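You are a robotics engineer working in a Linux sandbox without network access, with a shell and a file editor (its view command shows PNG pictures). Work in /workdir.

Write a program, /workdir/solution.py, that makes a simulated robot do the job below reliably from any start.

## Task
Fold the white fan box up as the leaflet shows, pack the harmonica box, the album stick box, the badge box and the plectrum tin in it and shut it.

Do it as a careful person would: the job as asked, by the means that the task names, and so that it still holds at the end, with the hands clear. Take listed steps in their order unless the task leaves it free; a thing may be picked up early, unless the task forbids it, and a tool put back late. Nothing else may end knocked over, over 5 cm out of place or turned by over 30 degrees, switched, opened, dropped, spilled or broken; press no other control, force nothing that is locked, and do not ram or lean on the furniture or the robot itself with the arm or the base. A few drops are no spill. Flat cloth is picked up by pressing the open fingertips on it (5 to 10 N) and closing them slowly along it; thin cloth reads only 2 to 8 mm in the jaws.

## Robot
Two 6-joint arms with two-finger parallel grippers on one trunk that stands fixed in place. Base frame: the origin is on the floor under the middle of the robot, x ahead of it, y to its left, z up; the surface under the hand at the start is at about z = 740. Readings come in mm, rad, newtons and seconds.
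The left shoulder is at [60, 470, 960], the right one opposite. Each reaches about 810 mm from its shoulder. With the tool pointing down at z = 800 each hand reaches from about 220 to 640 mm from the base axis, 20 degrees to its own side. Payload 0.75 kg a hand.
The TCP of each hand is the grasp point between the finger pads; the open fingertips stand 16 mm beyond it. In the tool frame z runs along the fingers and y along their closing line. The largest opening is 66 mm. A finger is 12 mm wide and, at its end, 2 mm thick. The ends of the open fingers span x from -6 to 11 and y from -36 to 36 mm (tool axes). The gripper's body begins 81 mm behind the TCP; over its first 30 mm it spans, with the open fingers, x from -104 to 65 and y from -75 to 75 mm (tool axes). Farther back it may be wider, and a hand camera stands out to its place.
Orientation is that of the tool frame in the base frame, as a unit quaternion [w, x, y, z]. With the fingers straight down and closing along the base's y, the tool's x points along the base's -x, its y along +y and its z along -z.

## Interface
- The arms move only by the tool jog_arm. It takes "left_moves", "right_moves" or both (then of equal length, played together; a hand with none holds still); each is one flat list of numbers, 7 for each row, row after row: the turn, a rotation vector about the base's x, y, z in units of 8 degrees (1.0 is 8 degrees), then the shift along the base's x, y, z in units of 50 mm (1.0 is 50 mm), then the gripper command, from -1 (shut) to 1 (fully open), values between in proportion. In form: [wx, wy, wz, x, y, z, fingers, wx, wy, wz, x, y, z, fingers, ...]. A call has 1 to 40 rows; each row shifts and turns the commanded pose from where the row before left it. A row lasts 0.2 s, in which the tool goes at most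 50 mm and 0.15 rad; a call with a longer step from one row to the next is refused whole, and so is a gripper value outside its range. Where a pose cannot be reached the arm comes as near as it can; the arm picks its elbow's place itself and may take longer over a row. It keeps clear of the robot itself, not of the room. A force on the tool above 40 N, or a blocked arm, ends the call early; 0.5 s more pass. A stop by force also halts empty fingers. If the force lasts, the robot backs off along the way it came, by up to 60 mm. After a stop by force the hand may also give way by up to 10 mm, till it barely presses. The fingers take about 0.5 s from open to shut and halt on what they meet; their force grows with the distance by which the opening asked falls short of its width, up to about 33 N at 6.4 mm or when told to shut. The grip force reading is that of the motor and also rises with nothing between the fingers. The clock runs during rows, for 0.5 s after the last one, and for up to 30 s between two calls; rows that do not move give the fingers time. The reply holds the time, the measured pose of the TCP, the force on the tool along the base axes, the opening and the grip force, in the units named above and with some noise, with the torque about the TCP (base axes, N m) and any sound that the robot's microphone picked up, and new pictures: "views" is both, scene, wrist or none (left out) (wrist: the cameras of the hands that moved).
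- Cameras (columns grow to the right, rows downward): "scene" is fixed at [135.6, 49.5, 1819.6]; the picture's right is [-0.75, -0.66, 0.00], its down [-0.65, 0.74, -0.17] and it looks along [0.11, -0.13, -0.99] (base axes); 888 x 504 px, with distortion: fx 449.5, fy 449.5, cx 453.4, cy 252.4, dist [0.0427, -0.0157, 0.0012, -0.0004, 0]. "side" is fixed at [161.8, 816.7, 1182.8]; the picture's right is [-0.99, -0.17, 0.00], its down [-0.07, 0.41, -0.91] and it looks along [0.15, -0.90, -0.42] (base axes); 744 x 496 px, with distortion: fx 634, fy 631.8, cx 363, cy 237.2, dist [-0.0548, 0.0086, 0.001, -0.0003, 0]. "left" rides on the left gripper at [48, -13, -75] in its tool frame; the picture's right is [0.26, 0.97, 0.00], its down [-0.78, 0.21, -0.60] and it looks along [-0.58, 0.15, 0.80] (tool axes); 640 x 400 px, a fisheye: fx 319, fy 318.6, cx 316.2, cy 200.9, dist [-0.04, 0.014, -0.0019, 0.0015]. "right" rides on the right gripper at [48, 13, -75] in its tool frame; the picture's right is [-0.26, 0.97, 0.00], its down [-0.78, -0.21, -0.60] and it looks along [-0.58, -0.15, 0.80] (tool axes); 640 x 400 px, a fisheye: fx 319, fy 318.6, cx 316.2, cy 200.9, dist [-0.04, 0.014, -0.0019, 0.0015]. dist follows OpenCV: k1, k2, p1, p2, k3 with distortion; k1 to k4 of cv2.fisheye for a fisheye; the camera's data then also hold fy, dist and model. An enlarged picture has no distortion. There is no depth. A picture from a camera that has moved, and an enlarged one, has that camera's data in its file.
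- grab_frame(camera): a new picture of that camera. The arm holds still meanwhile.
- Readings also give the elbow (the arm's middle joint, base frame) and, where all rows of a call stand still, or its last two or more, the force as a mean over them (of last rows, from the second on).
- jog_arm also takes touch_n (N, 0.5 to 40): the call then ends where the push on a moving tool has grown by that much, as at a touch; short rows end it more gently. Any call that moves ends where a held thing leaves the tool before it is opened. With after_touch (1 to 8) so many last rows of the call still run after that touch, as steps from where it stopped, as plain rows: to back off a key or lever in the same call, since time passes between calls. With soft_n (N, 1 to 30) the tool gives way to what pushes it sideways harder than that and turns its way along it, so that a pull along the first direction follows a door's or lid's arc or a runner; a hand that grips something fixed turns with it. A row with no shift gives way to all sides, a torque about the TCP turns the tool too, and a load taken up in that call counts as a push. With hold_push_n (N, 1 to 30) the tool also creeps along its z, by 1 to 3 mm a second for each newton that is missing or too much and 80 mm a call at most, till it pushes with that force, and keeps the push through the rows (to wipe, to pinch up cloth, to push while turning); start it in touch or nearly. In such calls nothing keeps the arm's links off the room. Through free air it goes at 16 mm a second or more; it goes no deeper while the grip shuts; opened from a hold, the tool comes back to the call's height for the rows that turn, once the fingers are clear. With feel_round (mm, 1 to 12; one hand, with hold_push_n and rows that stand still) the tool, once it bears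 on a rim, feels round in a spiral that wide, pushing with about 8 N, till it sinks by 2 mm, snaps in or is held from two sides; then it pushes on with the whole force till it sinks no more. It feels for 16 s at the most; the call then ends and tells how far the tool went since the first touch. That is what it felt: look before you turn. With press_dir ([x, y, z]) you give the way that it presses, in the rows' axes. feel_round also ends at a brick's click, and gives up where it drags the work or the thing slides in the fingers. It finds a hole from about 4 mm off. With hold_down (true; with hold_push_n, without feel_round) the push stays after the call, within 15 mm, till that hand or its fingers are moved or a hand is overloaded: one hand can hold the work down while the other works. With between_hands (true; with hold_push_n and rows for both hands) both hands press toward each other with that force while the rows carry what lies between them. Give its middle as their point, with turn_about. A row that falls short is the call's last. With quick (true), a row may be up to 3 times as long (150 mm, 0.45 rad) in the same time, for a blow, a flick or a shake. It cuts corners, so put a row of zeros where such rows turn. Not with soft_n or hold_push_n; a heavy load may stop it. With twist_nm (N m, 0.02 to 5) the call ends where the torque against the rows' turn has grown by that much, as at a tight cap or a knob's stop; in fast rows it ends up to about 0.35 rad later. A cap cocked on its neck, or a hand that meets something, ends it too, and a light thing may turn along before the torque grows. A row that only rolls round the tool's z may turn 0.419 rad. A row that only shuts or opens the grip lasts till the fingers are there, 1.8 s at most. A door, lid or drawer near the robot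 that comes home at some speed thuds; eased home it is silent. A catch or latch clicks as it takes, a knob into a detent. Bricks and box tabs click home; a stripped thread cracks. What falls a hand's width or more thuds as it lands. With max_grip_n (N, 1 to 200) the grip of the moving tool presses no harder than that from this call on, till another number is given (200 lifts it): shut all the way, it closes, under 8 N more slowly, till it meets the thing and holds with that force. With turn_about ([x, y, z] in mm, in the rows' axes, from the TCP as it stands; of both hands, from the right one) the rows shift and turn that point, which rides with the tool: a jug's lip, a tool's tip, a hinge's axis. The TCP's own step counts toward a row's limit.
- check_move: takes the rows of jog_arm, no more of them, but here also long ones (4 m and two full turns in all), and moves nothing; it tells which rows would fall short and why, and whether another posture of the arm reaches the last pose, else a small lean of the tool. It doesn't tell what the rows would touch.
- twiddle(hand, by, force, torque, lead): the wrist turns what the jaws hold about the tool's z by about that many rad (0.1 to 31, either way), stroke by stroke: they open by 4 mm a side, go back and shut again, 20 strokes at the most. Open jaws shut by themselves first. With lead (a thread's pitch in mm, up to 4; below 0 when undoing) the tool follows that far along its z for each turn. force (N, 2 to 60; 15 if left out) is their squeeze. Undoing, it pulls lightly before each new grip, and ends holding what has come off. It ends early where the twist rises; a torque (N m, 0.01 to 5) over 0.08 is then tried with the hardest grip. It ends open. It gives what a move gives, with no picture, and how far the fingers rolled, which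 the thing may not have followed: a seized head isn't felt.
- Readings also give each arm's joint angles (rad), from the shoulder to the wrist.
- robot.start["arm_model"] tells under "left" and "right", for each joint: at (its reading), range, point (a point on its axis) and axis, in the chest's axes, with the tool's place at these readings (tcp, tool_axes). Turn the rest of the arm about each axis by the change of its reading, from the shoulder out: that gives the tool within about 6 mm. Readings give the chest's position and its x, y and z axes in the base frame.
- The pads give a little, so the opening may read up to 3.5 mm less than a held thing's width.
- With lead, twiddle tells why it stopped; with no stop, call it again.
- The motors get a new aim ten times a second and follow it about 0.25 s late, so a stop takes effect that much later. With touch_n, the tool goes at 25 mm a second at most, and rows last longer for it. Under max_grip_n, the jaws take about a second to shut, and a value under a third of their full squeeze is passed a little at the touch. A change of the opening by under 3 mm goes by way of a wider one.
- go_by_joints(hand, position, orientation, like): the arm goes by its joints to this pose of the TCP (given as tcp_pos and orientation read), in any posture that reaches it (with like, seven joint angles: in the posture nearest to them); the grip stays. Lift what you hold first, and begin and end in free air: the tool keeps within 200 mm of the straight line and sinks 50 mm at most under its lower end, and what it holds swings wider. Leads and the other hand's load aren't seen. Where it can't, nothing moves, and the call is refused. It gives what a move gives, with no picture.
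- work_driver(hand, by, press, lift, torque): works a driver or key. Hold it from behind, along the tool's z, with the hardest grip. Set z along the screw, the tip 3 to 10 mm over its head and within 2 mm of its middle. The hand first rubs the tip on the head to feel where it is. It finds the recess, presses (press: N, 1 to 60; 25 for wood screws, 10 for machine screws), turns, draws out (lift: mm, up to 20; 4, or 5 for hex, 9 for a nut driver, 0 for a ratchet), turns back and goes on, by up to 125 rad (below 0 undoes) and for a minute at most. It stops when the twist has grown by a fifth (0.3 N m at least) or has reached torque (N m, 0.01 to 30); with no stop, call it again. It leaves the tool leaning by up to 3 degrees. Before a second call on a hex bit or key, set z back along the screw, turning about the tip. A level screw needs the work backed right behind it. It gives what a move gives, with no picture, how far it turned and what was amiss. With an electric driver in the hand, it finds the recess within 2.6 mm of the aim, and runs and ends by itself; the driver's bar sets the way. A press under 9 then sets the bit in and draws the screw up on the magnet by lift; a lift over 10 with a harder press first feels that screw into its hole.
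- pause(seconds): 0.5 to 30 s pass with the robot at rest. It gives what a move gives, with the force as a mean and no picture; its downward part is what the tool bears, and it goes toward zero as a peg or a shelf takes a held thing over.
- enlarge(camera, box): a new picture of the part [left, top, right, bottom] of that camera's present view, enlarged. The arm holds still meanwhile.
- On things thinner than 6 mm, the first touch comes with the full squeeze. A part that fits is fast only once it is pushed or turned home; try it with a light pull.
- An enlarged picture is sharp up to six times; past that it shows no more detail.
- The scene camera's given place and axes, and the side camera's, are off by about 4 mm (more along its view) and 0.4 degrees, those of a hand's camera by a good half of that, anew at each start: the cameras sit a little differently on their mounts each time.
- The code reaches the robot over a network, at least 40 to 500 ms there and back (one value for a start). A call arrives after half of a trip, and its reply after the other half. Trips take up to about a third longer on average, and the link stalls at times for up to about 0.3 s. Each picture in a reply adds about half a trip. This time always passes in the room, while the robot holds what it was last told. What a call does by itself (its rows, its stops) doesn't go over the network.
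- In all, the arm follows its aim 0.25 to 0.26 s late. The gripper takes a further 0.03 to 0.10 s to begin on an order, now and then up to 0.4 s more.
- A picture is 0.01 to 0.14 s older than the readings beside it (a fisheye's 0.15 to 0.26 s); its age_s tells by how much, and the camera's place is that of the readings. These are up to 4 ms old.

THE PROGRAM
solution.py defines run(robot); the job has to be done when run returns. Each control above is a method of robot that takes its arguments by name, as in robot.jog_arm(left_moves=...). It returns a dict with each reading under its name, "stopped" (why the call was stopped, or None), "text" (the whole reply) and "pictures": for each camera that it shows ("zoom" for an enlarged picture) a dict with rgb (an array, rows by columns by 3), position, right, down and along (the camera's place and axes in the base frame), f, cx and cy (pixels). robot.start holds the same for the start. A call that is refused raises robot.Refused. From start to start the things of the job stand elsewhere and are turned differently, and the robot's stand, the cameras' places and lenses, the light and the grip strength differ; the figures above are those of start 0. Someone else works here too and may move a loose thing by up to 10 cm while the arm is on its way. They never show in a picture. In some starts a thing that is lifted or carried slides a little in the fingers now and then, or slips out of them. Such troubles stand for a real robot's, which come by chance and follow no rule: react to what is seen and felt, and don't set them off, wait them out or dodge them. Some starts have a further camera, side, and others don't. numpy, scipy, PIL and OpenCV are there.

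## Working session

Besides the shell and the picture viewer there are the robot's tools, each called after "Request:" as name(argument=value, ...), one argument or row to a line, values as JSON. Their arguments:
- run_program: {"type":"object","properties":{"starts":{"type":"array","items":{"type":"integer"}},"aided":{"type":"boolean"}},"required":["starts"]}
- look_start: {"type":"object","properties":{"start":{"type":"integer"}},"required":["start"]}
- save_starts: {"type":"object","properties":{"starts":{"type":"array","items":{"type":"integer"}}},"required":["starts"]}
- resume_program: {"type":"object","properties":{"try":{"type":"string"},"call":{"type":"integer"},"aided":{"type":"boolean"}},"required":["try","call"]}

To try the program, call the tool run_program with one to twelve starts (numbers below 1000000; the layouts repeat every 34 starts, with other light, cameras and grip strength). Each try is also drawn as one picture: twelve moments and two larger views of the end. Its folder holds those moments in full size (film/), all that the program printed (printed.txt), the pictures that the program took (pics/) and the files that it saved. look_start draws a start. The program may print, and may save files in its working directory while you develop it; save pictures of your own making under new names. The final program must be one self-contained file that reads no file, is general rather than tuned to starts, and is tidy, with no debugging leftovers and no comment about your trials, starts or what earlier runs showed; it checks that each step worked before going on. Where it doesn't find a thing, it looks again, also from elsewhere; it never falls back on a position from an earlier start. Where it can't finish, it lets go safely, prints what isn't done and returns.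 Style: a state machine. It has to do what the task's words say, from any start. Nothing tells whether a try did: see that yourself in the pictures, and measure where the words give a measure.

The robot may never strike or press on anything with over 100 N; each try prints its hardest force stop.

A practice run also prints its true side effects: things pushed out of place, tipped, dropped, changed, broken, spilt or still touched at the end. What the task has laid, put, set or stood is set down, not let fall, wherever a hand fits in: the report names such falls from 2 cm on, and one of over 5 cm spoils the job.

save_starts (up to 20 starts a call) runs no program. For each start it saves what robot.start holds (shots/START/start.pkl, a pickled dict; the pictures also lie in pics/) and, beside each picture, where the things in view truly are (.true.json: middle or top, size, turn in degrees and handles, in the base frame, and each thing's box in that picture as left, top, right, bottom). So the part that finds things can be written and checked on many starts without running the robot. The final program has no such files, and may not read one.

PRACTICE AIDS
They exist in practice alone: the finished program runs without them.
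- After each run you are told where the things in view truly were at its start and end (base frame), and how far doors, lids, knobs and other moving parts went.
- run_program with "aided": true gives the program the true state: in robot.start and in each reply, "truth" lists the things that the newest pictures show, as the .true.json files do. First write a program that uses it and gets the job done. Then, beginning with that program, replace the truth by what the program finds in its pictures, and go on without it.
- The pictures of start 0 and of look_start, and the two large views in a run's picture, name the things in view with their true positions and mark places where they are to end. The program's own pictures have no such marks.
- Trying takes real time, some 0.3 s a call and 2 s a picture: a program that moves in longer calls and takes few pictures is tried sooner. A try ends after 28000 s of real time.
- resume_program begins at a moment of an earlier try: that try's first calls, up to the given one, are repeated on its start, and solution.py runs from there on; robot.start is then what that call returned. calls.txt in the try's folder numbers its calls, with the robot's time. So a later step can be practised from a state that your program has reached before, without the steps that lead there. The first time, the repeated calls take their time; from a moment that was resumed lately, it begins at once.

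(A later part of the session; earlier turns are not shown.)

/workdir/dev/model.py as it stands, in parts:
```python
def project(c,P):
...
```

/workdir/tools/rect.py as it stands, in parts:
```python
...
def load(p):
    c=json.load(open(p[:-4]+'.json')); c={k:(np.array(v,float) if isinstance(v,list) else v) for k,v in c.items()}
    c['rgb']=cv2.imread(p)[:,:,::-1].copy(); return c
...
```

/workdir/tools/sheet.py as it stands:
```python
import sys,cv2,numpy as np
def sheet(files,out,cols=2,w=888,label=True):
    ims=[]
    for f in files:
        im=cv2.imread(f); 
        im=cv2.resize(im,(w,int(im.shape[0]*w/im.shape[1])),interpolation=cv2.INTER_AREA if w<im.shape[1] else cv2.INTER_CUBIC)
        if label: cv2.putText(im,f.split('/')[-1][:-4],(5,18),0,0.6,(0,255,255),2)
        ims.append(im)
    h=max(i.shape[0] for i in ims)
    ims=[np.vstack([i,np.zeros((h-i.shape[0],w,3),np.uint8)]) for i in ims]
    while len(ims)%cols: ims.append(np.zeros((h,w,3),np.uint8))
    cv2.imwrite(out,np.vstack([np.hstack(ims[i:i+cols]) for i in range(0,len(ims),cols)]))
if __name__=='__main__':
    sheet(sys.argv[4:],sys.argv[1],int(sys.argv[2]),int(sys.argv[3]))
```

```bash
cd /workdir; cat > /tmp/show.py <<'E'
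import pickle,cv2,numpy as np,sys
def grid(ims,cols,w):
    ims=[cv2.resize(i,(w,int(w*0.625)),interpolation=cv2.INTER_AREA) for i in ims]
    while len(ims)%cols: ims.append(ims[0]*0)
    return np.vstack([np.hstack(ims[i:i+cols]) for i in range(0,len(ims),cols)])
if __name__=='__main__':
    d=pickle.load(open(f'runs/054_start{sys.argv[1]}/data.pkl','rb'))
    ims=[d['scene']['rgb'],d['zoom']['rgb']]+[v[1]['rgb'] for v in d['views']]
    print(d['zoom']['rgb'].shape,d['zoom']['f'],{k:v for k,v in d['views'][0][1].items() if k!='rgb'})
    print(d['truth'])
    cv2.imwrite('/tmp/s.png',grid(ims,4,480)[:,:,::-1])
E
python3 /tmp/show.py 8
```

```text
(505, 888, 3) 1070.4 {'position': array([345.4,  60.7, 979.2]), 'right': array([-0.2586,  0.966 ,  0.0014]), 'down': array([0.7772, 0.2072, 0.5941]), 'along': array([ 0.5736,  0.1548, -0.8044]), 'f': 319.0, 'cx': 316.2, 'cy': 200.9, 'fy': 318.6, 'dist': array([-0.04  ,  0.014 , -0.0019,  0.0015]), 'model': 'fisheye', 'age_s': 0.209}
{'white fan box': {'name': 'white fan box', 'centre': [512.0, -179.0, 750.0], 'size': [178.0, 143.0, 3.0], 'yaw': 0.0, 'tilt': 0, 'foot_top_z': [749.0, 752.0]}, 'harmonica box': {'name': 'harmonica box', 'centre': [522.0, 289.0, 758.0], 'size': [104.0, 32.0, 22.0], 'yaw': 171.0, 'tilt': 17, 'foot_top_z': [740.0, 775.0]}, 'white fan box inside': {'name': 'white fan box inside', 'top': [512.0, -177.0, 752.0], 'size': [151.0, 106.0], 'yaw': 0.0}, 'album stick box': {'name': 'album stick box', 'centre': [380.0, -358.0, 758.0], 'size': [70.0, 30.0, 18.0], 'yaw': -97.0, 'tilt': 0, 'foot_top_z': [749.0, 767.0]}, 'badge box': {'name': 'badge box', 'centre': [624.0, -425.0, 758.0], 'size': [44.0, 44.0, 18.0], 'yaw': 52.0, 'tilt': 0, 'foot_top_z': [749.0, 767.0]}, 'plectrum tin': {'name': 'plectrum tin', 'centre':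 [510.0, 194.0, 758.0], 'size': [49.0, 49.0, 18.0], 'yaw': -61.0, 'tilt': 0, 'foot_top_z': [749.0, 767.0]}, 'white fan box left side': {'name': 'white fan box left side', 'centre': [397.0, -179.0, 750.0], 'moves': 'turns', 'axis': [0.0, 1.0, 0.0], 'pivot': [423.0, -179.0, 750.0], 'now': 0.0, 'shut_open': [90.0, 0.0]}, 'white fan box left front ear': {'name': 'white fan box left front ear', 'centre': [397.0, -276.0, 750.0], 'handles': [[408.0, -299.0, 750.0]], 'moves': 'turns', 'axis': [-1.0, 0.0, 0.0], 'pivot': [397.0, -247.0, 750.0], 'now': -0.0, 'shut_open': [90.0, 0.0]}, 'white fan box left back ear': {'name': 'white fan box left back ear', 'centre': [397.0, -82.0, 750.0], 'handles': [[408.0, -60.0, 750.0]], 'moves': 'turns', 'axis': [1.0, 0.0, 0.0], 'pivot': [397.0, -111.0, 750.0], 'now': 0.0, 'shut_open': [90.0, 0.0]}}
```

View /tmp/s.png

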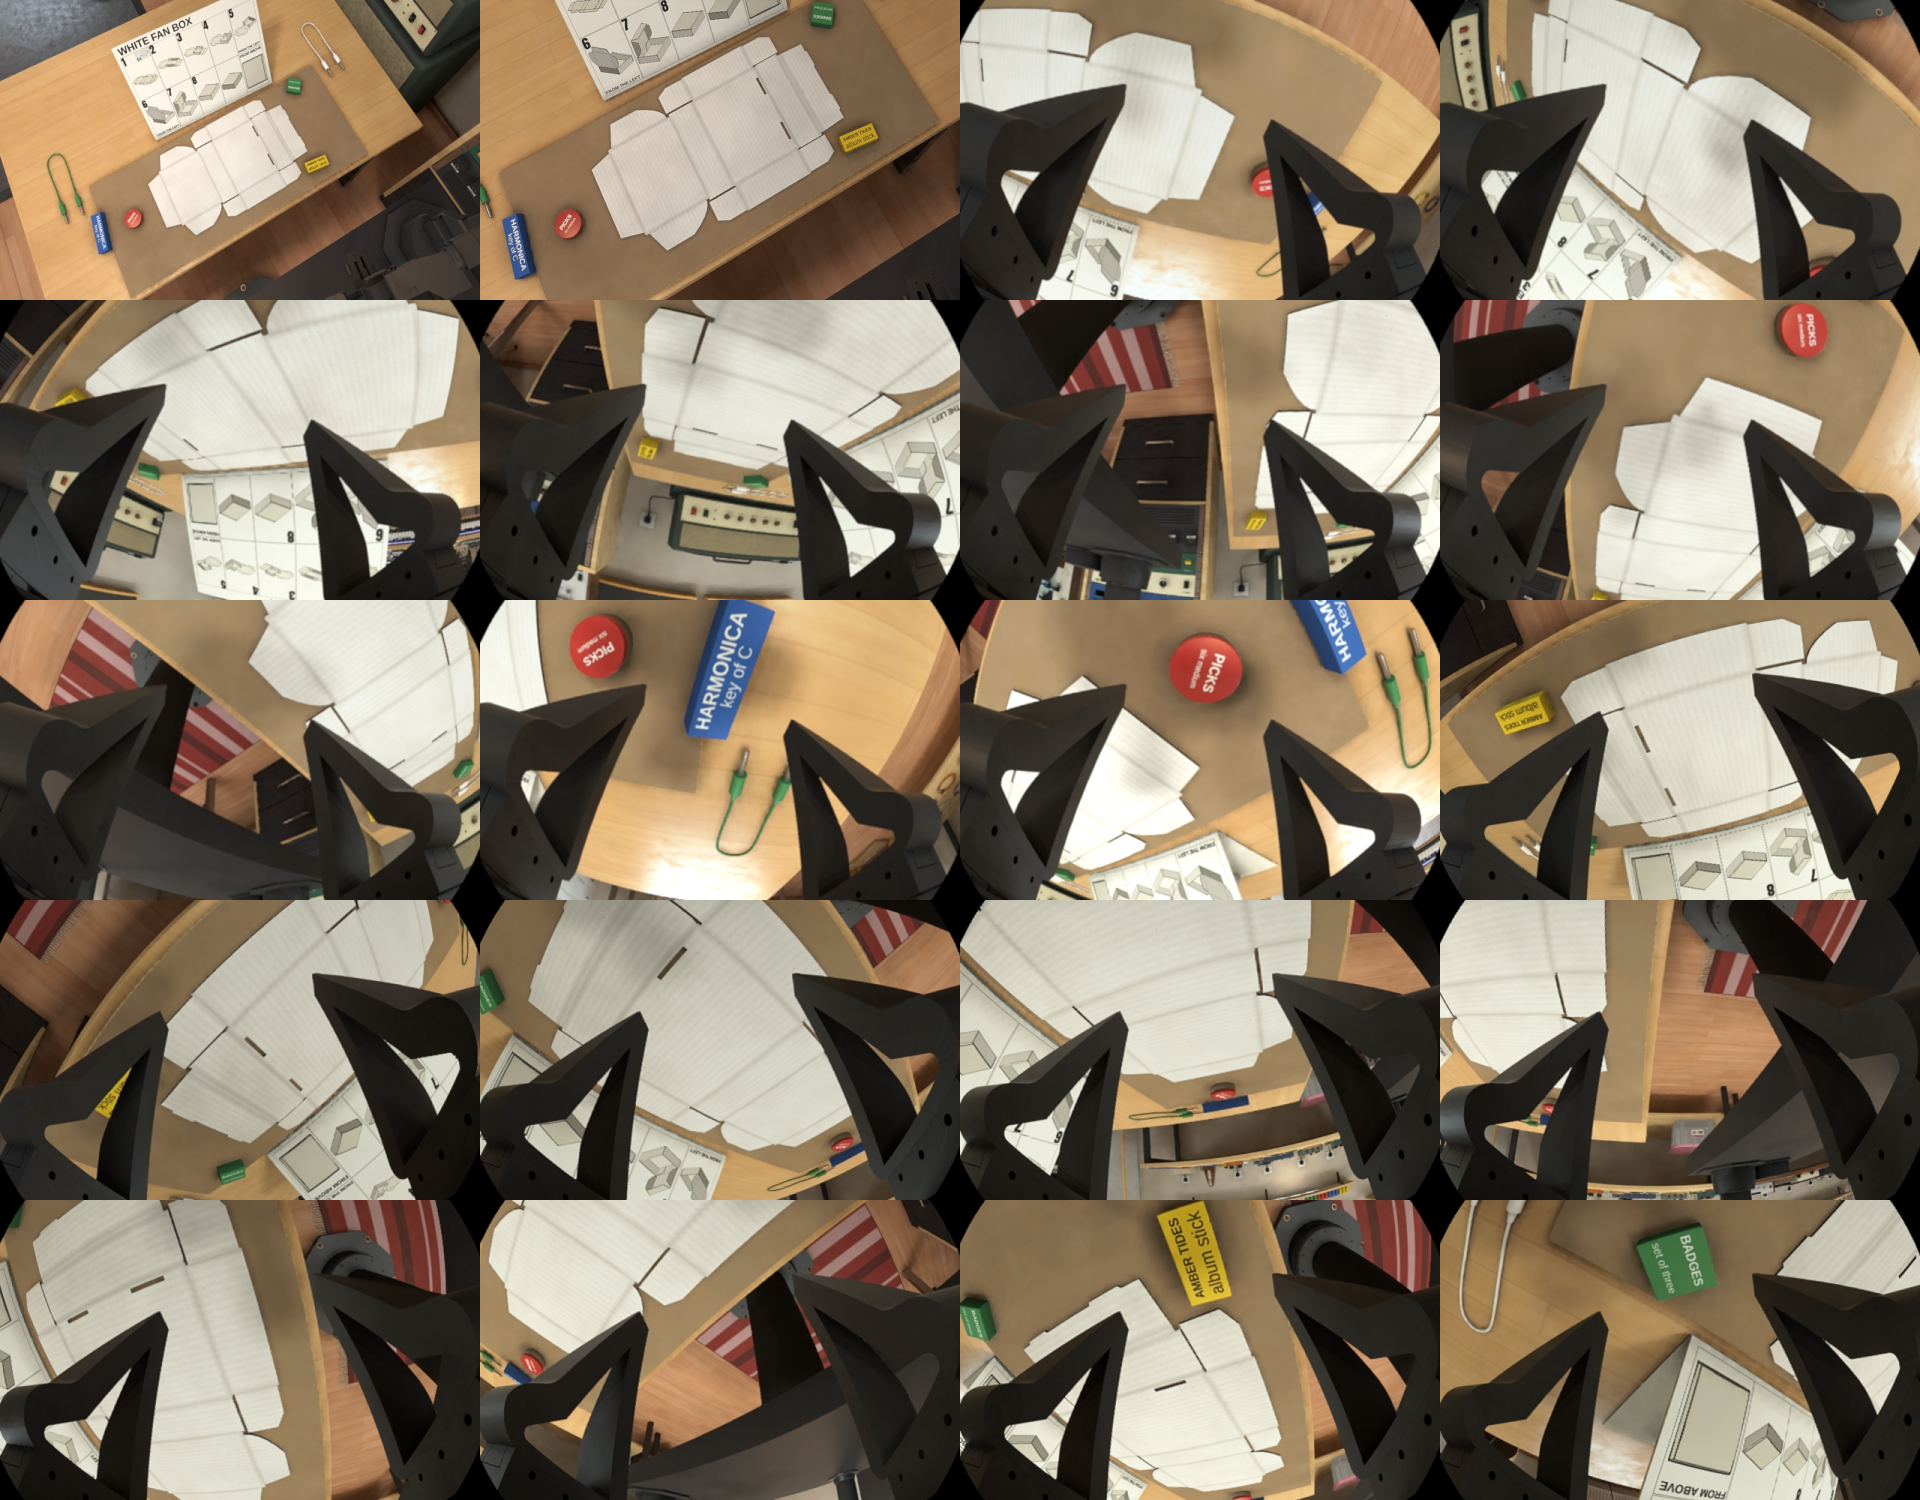

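```bash
cd /workdir
python3 - <<'E'
import json,glob,pickle,numpy as np
zs=set()
for i in range(34):
    t=json.load(open(glob.glob(f'shots/{i}/pics/*scene.true.json')[0]))
    t=t if isinstance(t,list) else t.get('things',t)
    b=[x for x in t if x['name']=='white fan box'][0]; zs.add((tuple(b['foot_top_z']),b['yaw'],tuple(b['size'])))
print(zs)
E
ls runs/052_start0/pics | head -60; ls runs/031_start0/pics runs/035_start0/pics runs/046_start0/pics | head -60
```

```text
{((749.0, 752.0), 0.0, (178.0, 143.0, 3.0)), ((749.0, 752.0), -1.0, (178.0, 143.0, 3.0)), ((749.0, 752.0), 1.0, (178.0, 143.0, 3.0))}
261_scene.json
261_scene.png
262_scene.json
262_scene.png
266_left.json
266_left.png
268_scene.json
268_scene.png
271_right.json
271_right.png
273_scene.json
273_scene.png
276_right.json
276_right.png
278_scene.json
278_scene.png
281_left.json
281_left.png
283_scene.json
283_scene.png
284_zoom.json
284_zoom.png
286_scene.json
286_scene.png
287_scene.json
287_scene.png
288_zoom.json
288_zoom.png
289_scene.json
289_scene.png
290_zoom.json
290_zoom.png
291_scene.json
291_scene.png
292_scene.json
292_scene.png
293_zoom.json
293_zoom.png
294_scene.json
294_scene.png
295_zoom.json
295_zoom.png
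297_scene.json
297_scene.png
298_zoom.json
298_zoom.png
299_scene.json
299_scene.png
300_scene.json
300_scene.png
301_scene.json
301_scene.png
302_zoom.json
302_zoom.png
303_scene.json
303_scene.png
304_zoom.json
304_zoom.png
305_scene.json
305_scene.png
runs/031_start0/pics:
038_scene.json
038_scene.png
039_scene.json
039_scene.png
041_scene.json
041_scene.png
043_scene.json
043_scene.png
044_scene.json
044_scene.png
045_scene.json
045_scene.png
046_scene.json
046_scene.png
048_scene.json
048_scene.png
049_scene.json
049_scene.png
050_scene.json
050_scene.png
051_scene.json
051_scene.png
052_side.json
052_side.png
054_scene.json
054_scene.png
057_scene.json
057_scene.png
059_scene.json
059_scene.png
060_scene.json
060_scene.png
061_scene.json
061_scene.png
062_scene.json
062_scene.png
064_scene.json
064_scene.png
065_scene.json
065_scene.png
066_scene.json
066_scene.png
067_scene.json
067_scene.png
068_side.json
068_side.png
070_scene.json
070_scene.png
073_scene.json
073_scene.png
074_side.json
074_side.png

runs/035_start0/pics:
103_scene.json
103_scene.png
104_scene.json
104_scene.png
105_scene.json
```

```bash
cd /workdir; cd runs/052_start0/pics; python3 /workdir/tools/sheet.py /tmp/s.png 3 660 261_scene.png 284_zoom.png 266_left.png 271_right.png 276_right.png 281_left.png 286_scene.png 297_scene.png ../../053_start0/pics/$(ls ../../053_start0/pics | grep zoom.png | tail -1)
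```

```text
(no output)
```

View /tmp/s.png

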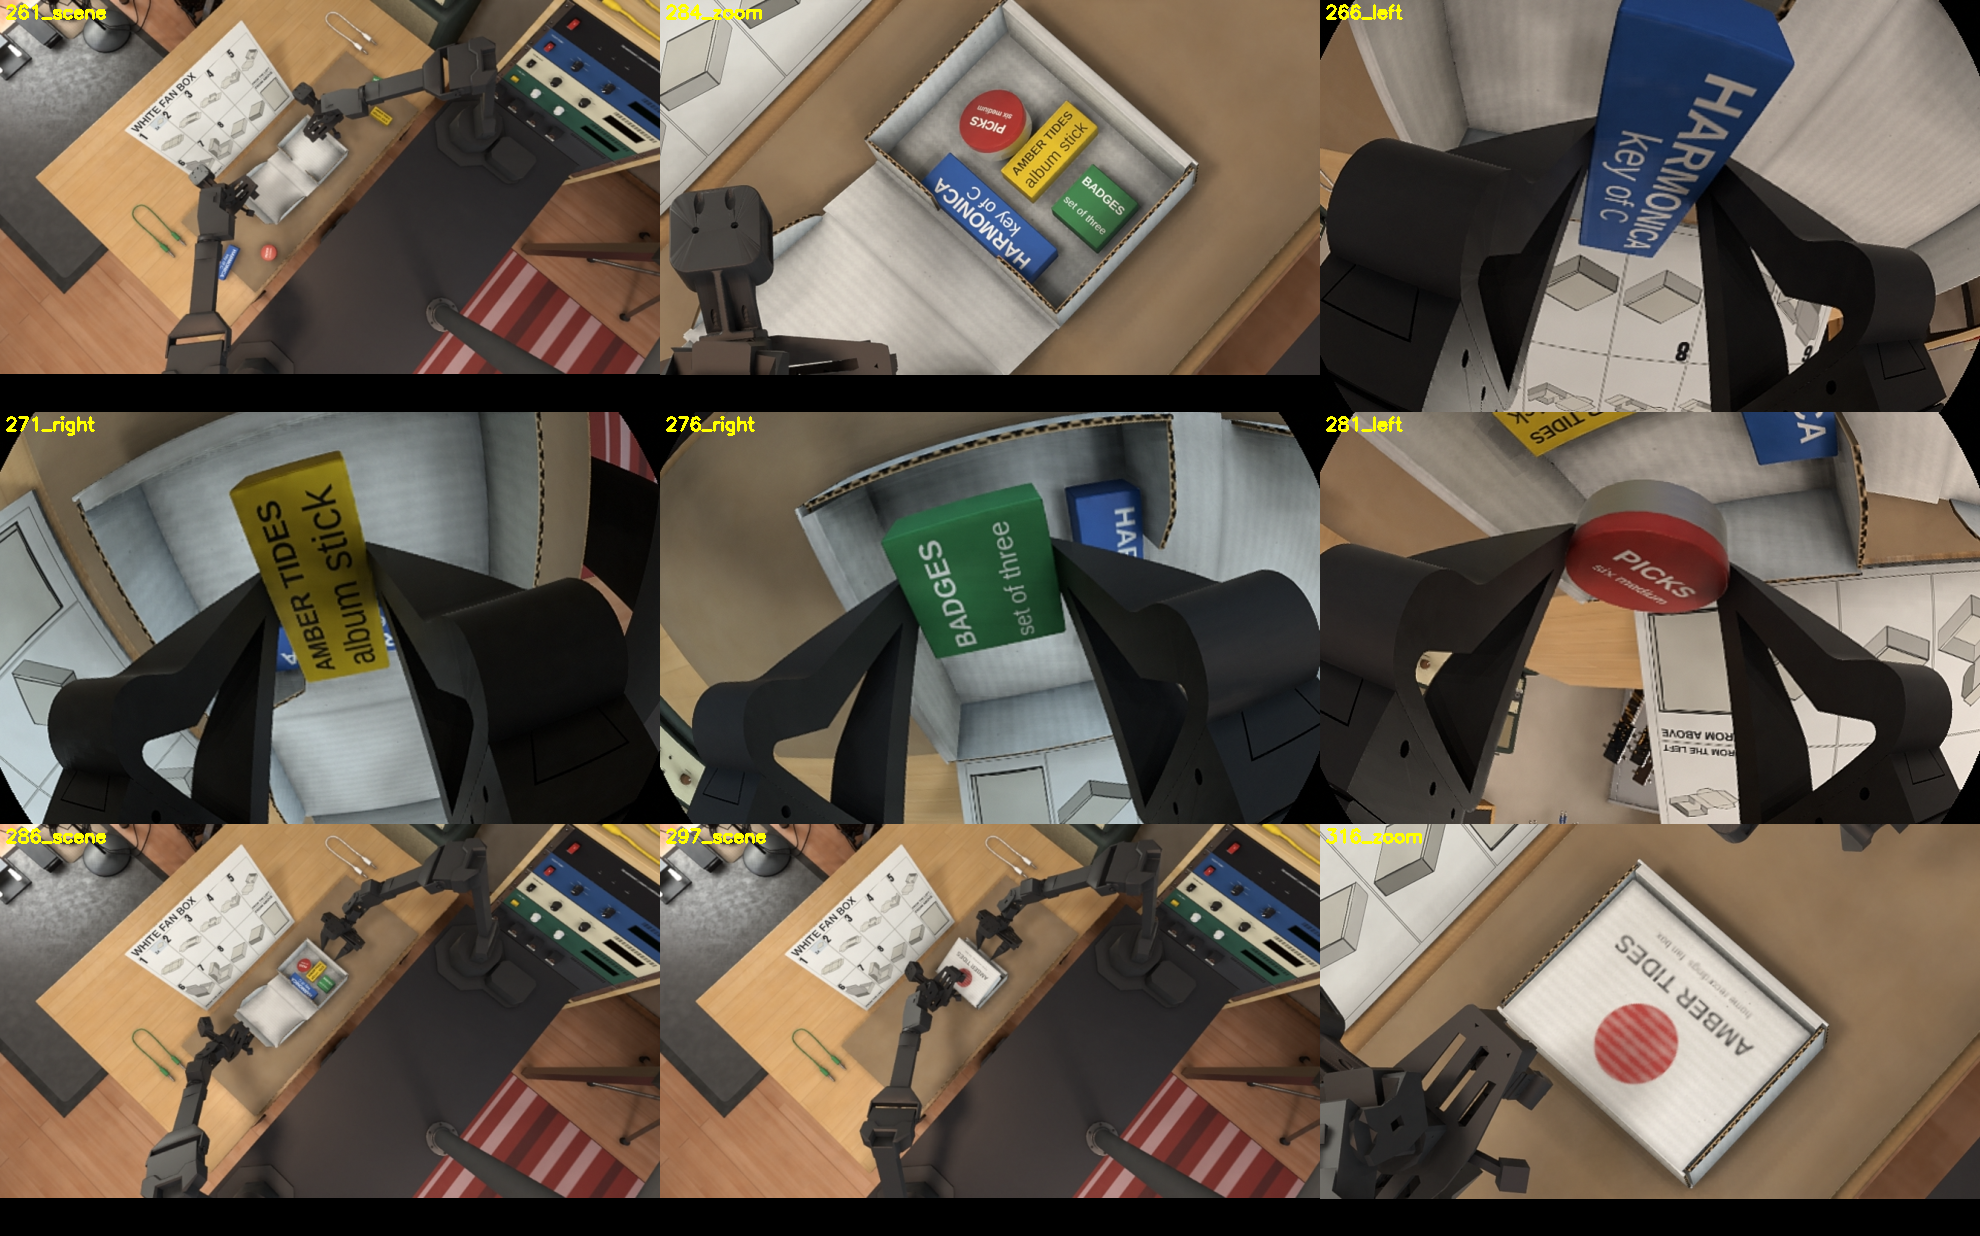

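```bash
cd /workdir; cat > /tmp/st.py <<'E'
import pickle,glob,json,numpy as np,cv2
exec(open('dev/model.py').read())
np.set_printoptions(precision=2,suppress=True,linewidth=200)
rows=[]
for i in range(34):
    S=pickle.load(open(f'shots/{i}/start.pkl','rb')); c=S['pictures']['scene']
    t=json.load(open(glob.glob(f'shots/{i}/pics/*scene.true.json')[0])); t=t if isinstance(t,list) else t.get('things',t); T={x['name']:x for x in t}
    b=np.array(T['white fan box']['centre']); im=c['rgb'].astype(float)
    def px(P):
        uv=project(c,P).round().astype(int); ok=(uv>=0).all(1)&(uv[:,0]<im.shape[1])&(uv[:,1]<im.shape[0]); v=im[uv[ok,1],uv[ok,0]]; return v[v.max(1)>=np.percentile(v.max(1),50)]
    card=np.median(px(b+[(x,y,0) for x in range(-70,71,10) for y in range(-150,280,10)]),0)
    brd=np.median(px(b+[(x,y,0) for x in range(-130,131,10) for y in (-220,-230,-240,320,330)]),0)
    f=lambda v:np.log((v[[0,1]]+8)/(v[[2,2]]+8))
    out=[i,card,f(card),brd,f(brd)-f(card)]
    for n in('harmonica box','album stick box','badge box','plectrum tin'):
        if n in T:
            v=np.median(px(np.array(T[n]['centre'])+[(x,y,9) for x in range(-12,13,2) for y in range(-12,13,2)]),0); out.append(f(v)-f(card))
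        else: out.append(None)
    print(*out)
E
python3 /tmp/st.py
```

```text
0 [212. 205. 194.] [0.09 0.05] [155. 126.  90.] [0.42 0.26] [-0.43 -0.26] [1.17 1.02] [-0.09  0.25] [0.37 0.07]
1 [244. 236. 225.] [0.08 0.05] [68. 61. 55.] [0.11 0.04] [-0.36 -0.22] [0.07 0.02] [-0.08  0.29] [ 0.01 -0.  ]
2 [233. 240. 234.] [-0.    0.02] [78. 76. 67.] [0.14 0.09] [-0.33 -0.2 ] [0.98 0.88] [0.05 0.02] [0.35 0.03]
3 [227. 216. 204.] [0.1  0.06] [153.5 121.   89. ] [0.41 0.23] [-0.25 -0.19] [1.29 1.14] [-0.04  0.27] [0.53 0.05]
4 [222. 222. 211.] [0.05 0.05] [137.5 116.   85. ] [0.4  0.24] [-0.43 -0.26] [1.21 1.07] [-0.08  0.27] [0.54 0.12]
5 [232. 217. 197.] [0.16 0.09] [195.  154.5 111. ] [0.38 0.22] [-0.36 -0.21] [0.91 0.78] [-0.1   0.37] [0.31 0.03]
6 [223. 218. 202.] [0.1  0.07] [159. 131.  90.] [0.44 0.28] [-0.34 -0.21] [0.2  0.13] [-0.07  0.36] [0.36 0.04]
7 [222. 218. 205.] [0.08 0.06] [150. 124.  93.] [0.37 0.21] [-0.32 -0.2 ] [0.98 0.84] [-0.11  0.28] [0.45 0.04]
8 [247. 237. 222.] [0.1  0.06] [154. 124.  92.] [0.38 0.21] [-0.35 -0.22] [1.24 1.1 ] [-0.09  0.34] [0.39 0.04]
9 [222. 219. 202.] [0.09 0.08] [157.5 132.   94. ] [0.39 0.24] [-0.37 -0.23] [1.13 0.98] [-0.12  0.35] [0.4  0.03]
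10 [247. 230. 211.] [0.15 0.08] [175. 135.  96.] [0.41 0.24] [-0.51 -0.3 ] [1.26 1.12] [-0.09  0.28] [0.39 0.05]
11 [220. 210. 193.] [0.13 0.08] [160.5 130.   93.5] [0.38 0.23] [-0.39 -0.23] [0.94 0.84] [-0.1   0.28] [0.37 0.04]
12 [234. 234. 224.] [0.04 0.04] [156.  129.5  94.5] [0.43 0.25] [-0.14 -0.24] [1.15 1.  ] [-0.11  0.3 ] [0.72 0.04]
13 [255. 255. 242.] [0.05 0.05] [170.  140.5 102. ] [0.43 0.25] [-0.24 -0.17] [1.41 1.22] [-0.04  0.42] [0.74 0.1 ]
14 [225. 219. 202.] [0.1  0.08] [143. 116.  81.] [0.42 0.25] [-0.29 -0.18] [1.32 1.15] [-0.08  0.33] [0.28 0.12]
15 [255. 255. 255.] [0. 0.] [164.  142.  109.5] [0.38 0.24] [-0.12 -0.01] [1.06 0.94] [-0.09  0.21] [0.42 0.13]
16 [247. 233. 213.] [0.14 0.09] [164. 129.  89.] [0.43 0.26] [-0.44 -0.35] [0.14 0.07] [-0.06  0.27] [0.43 0.06]
17 [232. 230. 218.] [0.06 0.05] [133.  110.5  72. ] [0.51 0.34] [0.17 0.08] [1.22 1.08] [0.12 0.06] [0.35 0.08]
18 [231. 231. 220.] [0.05 0.05] [155.  127.   86.5] [0.5  0.31] [-0.54 -0.32] [1.13 0.99] [-0.03  0.28] [0.61 0.17]
19 [230. 241. 242.] [-0.05 -0.  ] [158.5 140.5 110. ] [0.39 0.23] [0.2  0.07] [1.11 0.97] [-0.15  0.4 ] [0.44 0.05]
20 [247. 240. 228.] [0.08 0.05] [176. 142. 102.] [0.44 0.26] [-0.38 -0.23] [1.13 0.99] [-0.07  0.3 ] [0.48 0.03]
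21 [239. 232. 220.] [0.08 0.05] [157.5 129.5  95. ] [0.39 0.24] [-0.39 -0.23] [1.17 1.03] [-0.07  0.29] [0.44 0.04]
22 [252. 248. 232.] [0.08 0.06] [183.  156.  113.5] [0.37 0.24] [-0.39 -0.23] [-0.01 -0.01] [-0.11  0.31] [0.46 0.03]
23 [239. 233. 229.] [0.04 0.02] [161.  134.  101.5] [0.39 0.24] [0.04 0.  ] [1.13 0.99] [-0.18  0.37] [0.39 0.06]
24 [239. 229. 222.] [0.07 0.03] [174. 139. 102.] [0.43 0.26] [-0.38 -0.24] [1.13 1.01] [-0.1   0.41] [0.36 0.09]
25 [212. 210. 205.] [0.03 0.02] [140. 116.  88.] [0.4  0.23] [-0.48 -0.26] [ 0.   -0.02] [0.05 0.01] [0.45 0.07]
26 [238. 232. 224.] [0.06 0.03] [137.5 112.   84.5] [0.39 0.23] [-0.47 -0.29] [0.05 0.01] [-0.17  0.45] [0.52 0.06]
27 [195. 194. 186.] [0.05 0.04] [125.  104.   79.5] [0.37 0.21] [-0.31 -0.19] [1.24 1.1 ] [-0.11  0.3 ] [0.36 0.04]
28 [211. 214. 208.] [0.01 0.03] [137. 119.  93.] [0.35 0.2 ] [-0.61 -0.35] [1.1  0.95] [-0.15  0.44] [0.47 0.11]
29 [255. 252. 235.] [0.08 0.07] [178.5 144.  101. ] [0.46 0.26] [0.31 0.12] [1.25 1.07] [-0.03  0.31] [0.37 0.03]
30 [246. 243. 234.] [0.05 0.04] [168. 139. 103.] [0.41 0.24] [-0.41 -0.23] [1.25 1.11] [-0.09  0.36] [0.43 0.08]
31 [215. 215. 205.] [0.05 0.05] [144.5 123.   91. ] [0.39 0.23] [-0.44 -0.26] [1.08 0.95] [-0.03  0.29] [0.3  0.03]
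32 [214. 216. 200.] [0.07 0.07] [140. 120.  87.] [0.38 0.22] [-0.36 -0.23] [1.16 1.02] [0.09 0.03] [0.4  0.03]
33 [238.  222.  209.5] [0.12 0.06] [154. 120.  89.] [0.39 0.22] [-0.45 -0.28] [1.18 1.03] [-0.11  0.29] [0.36 0.05]
```

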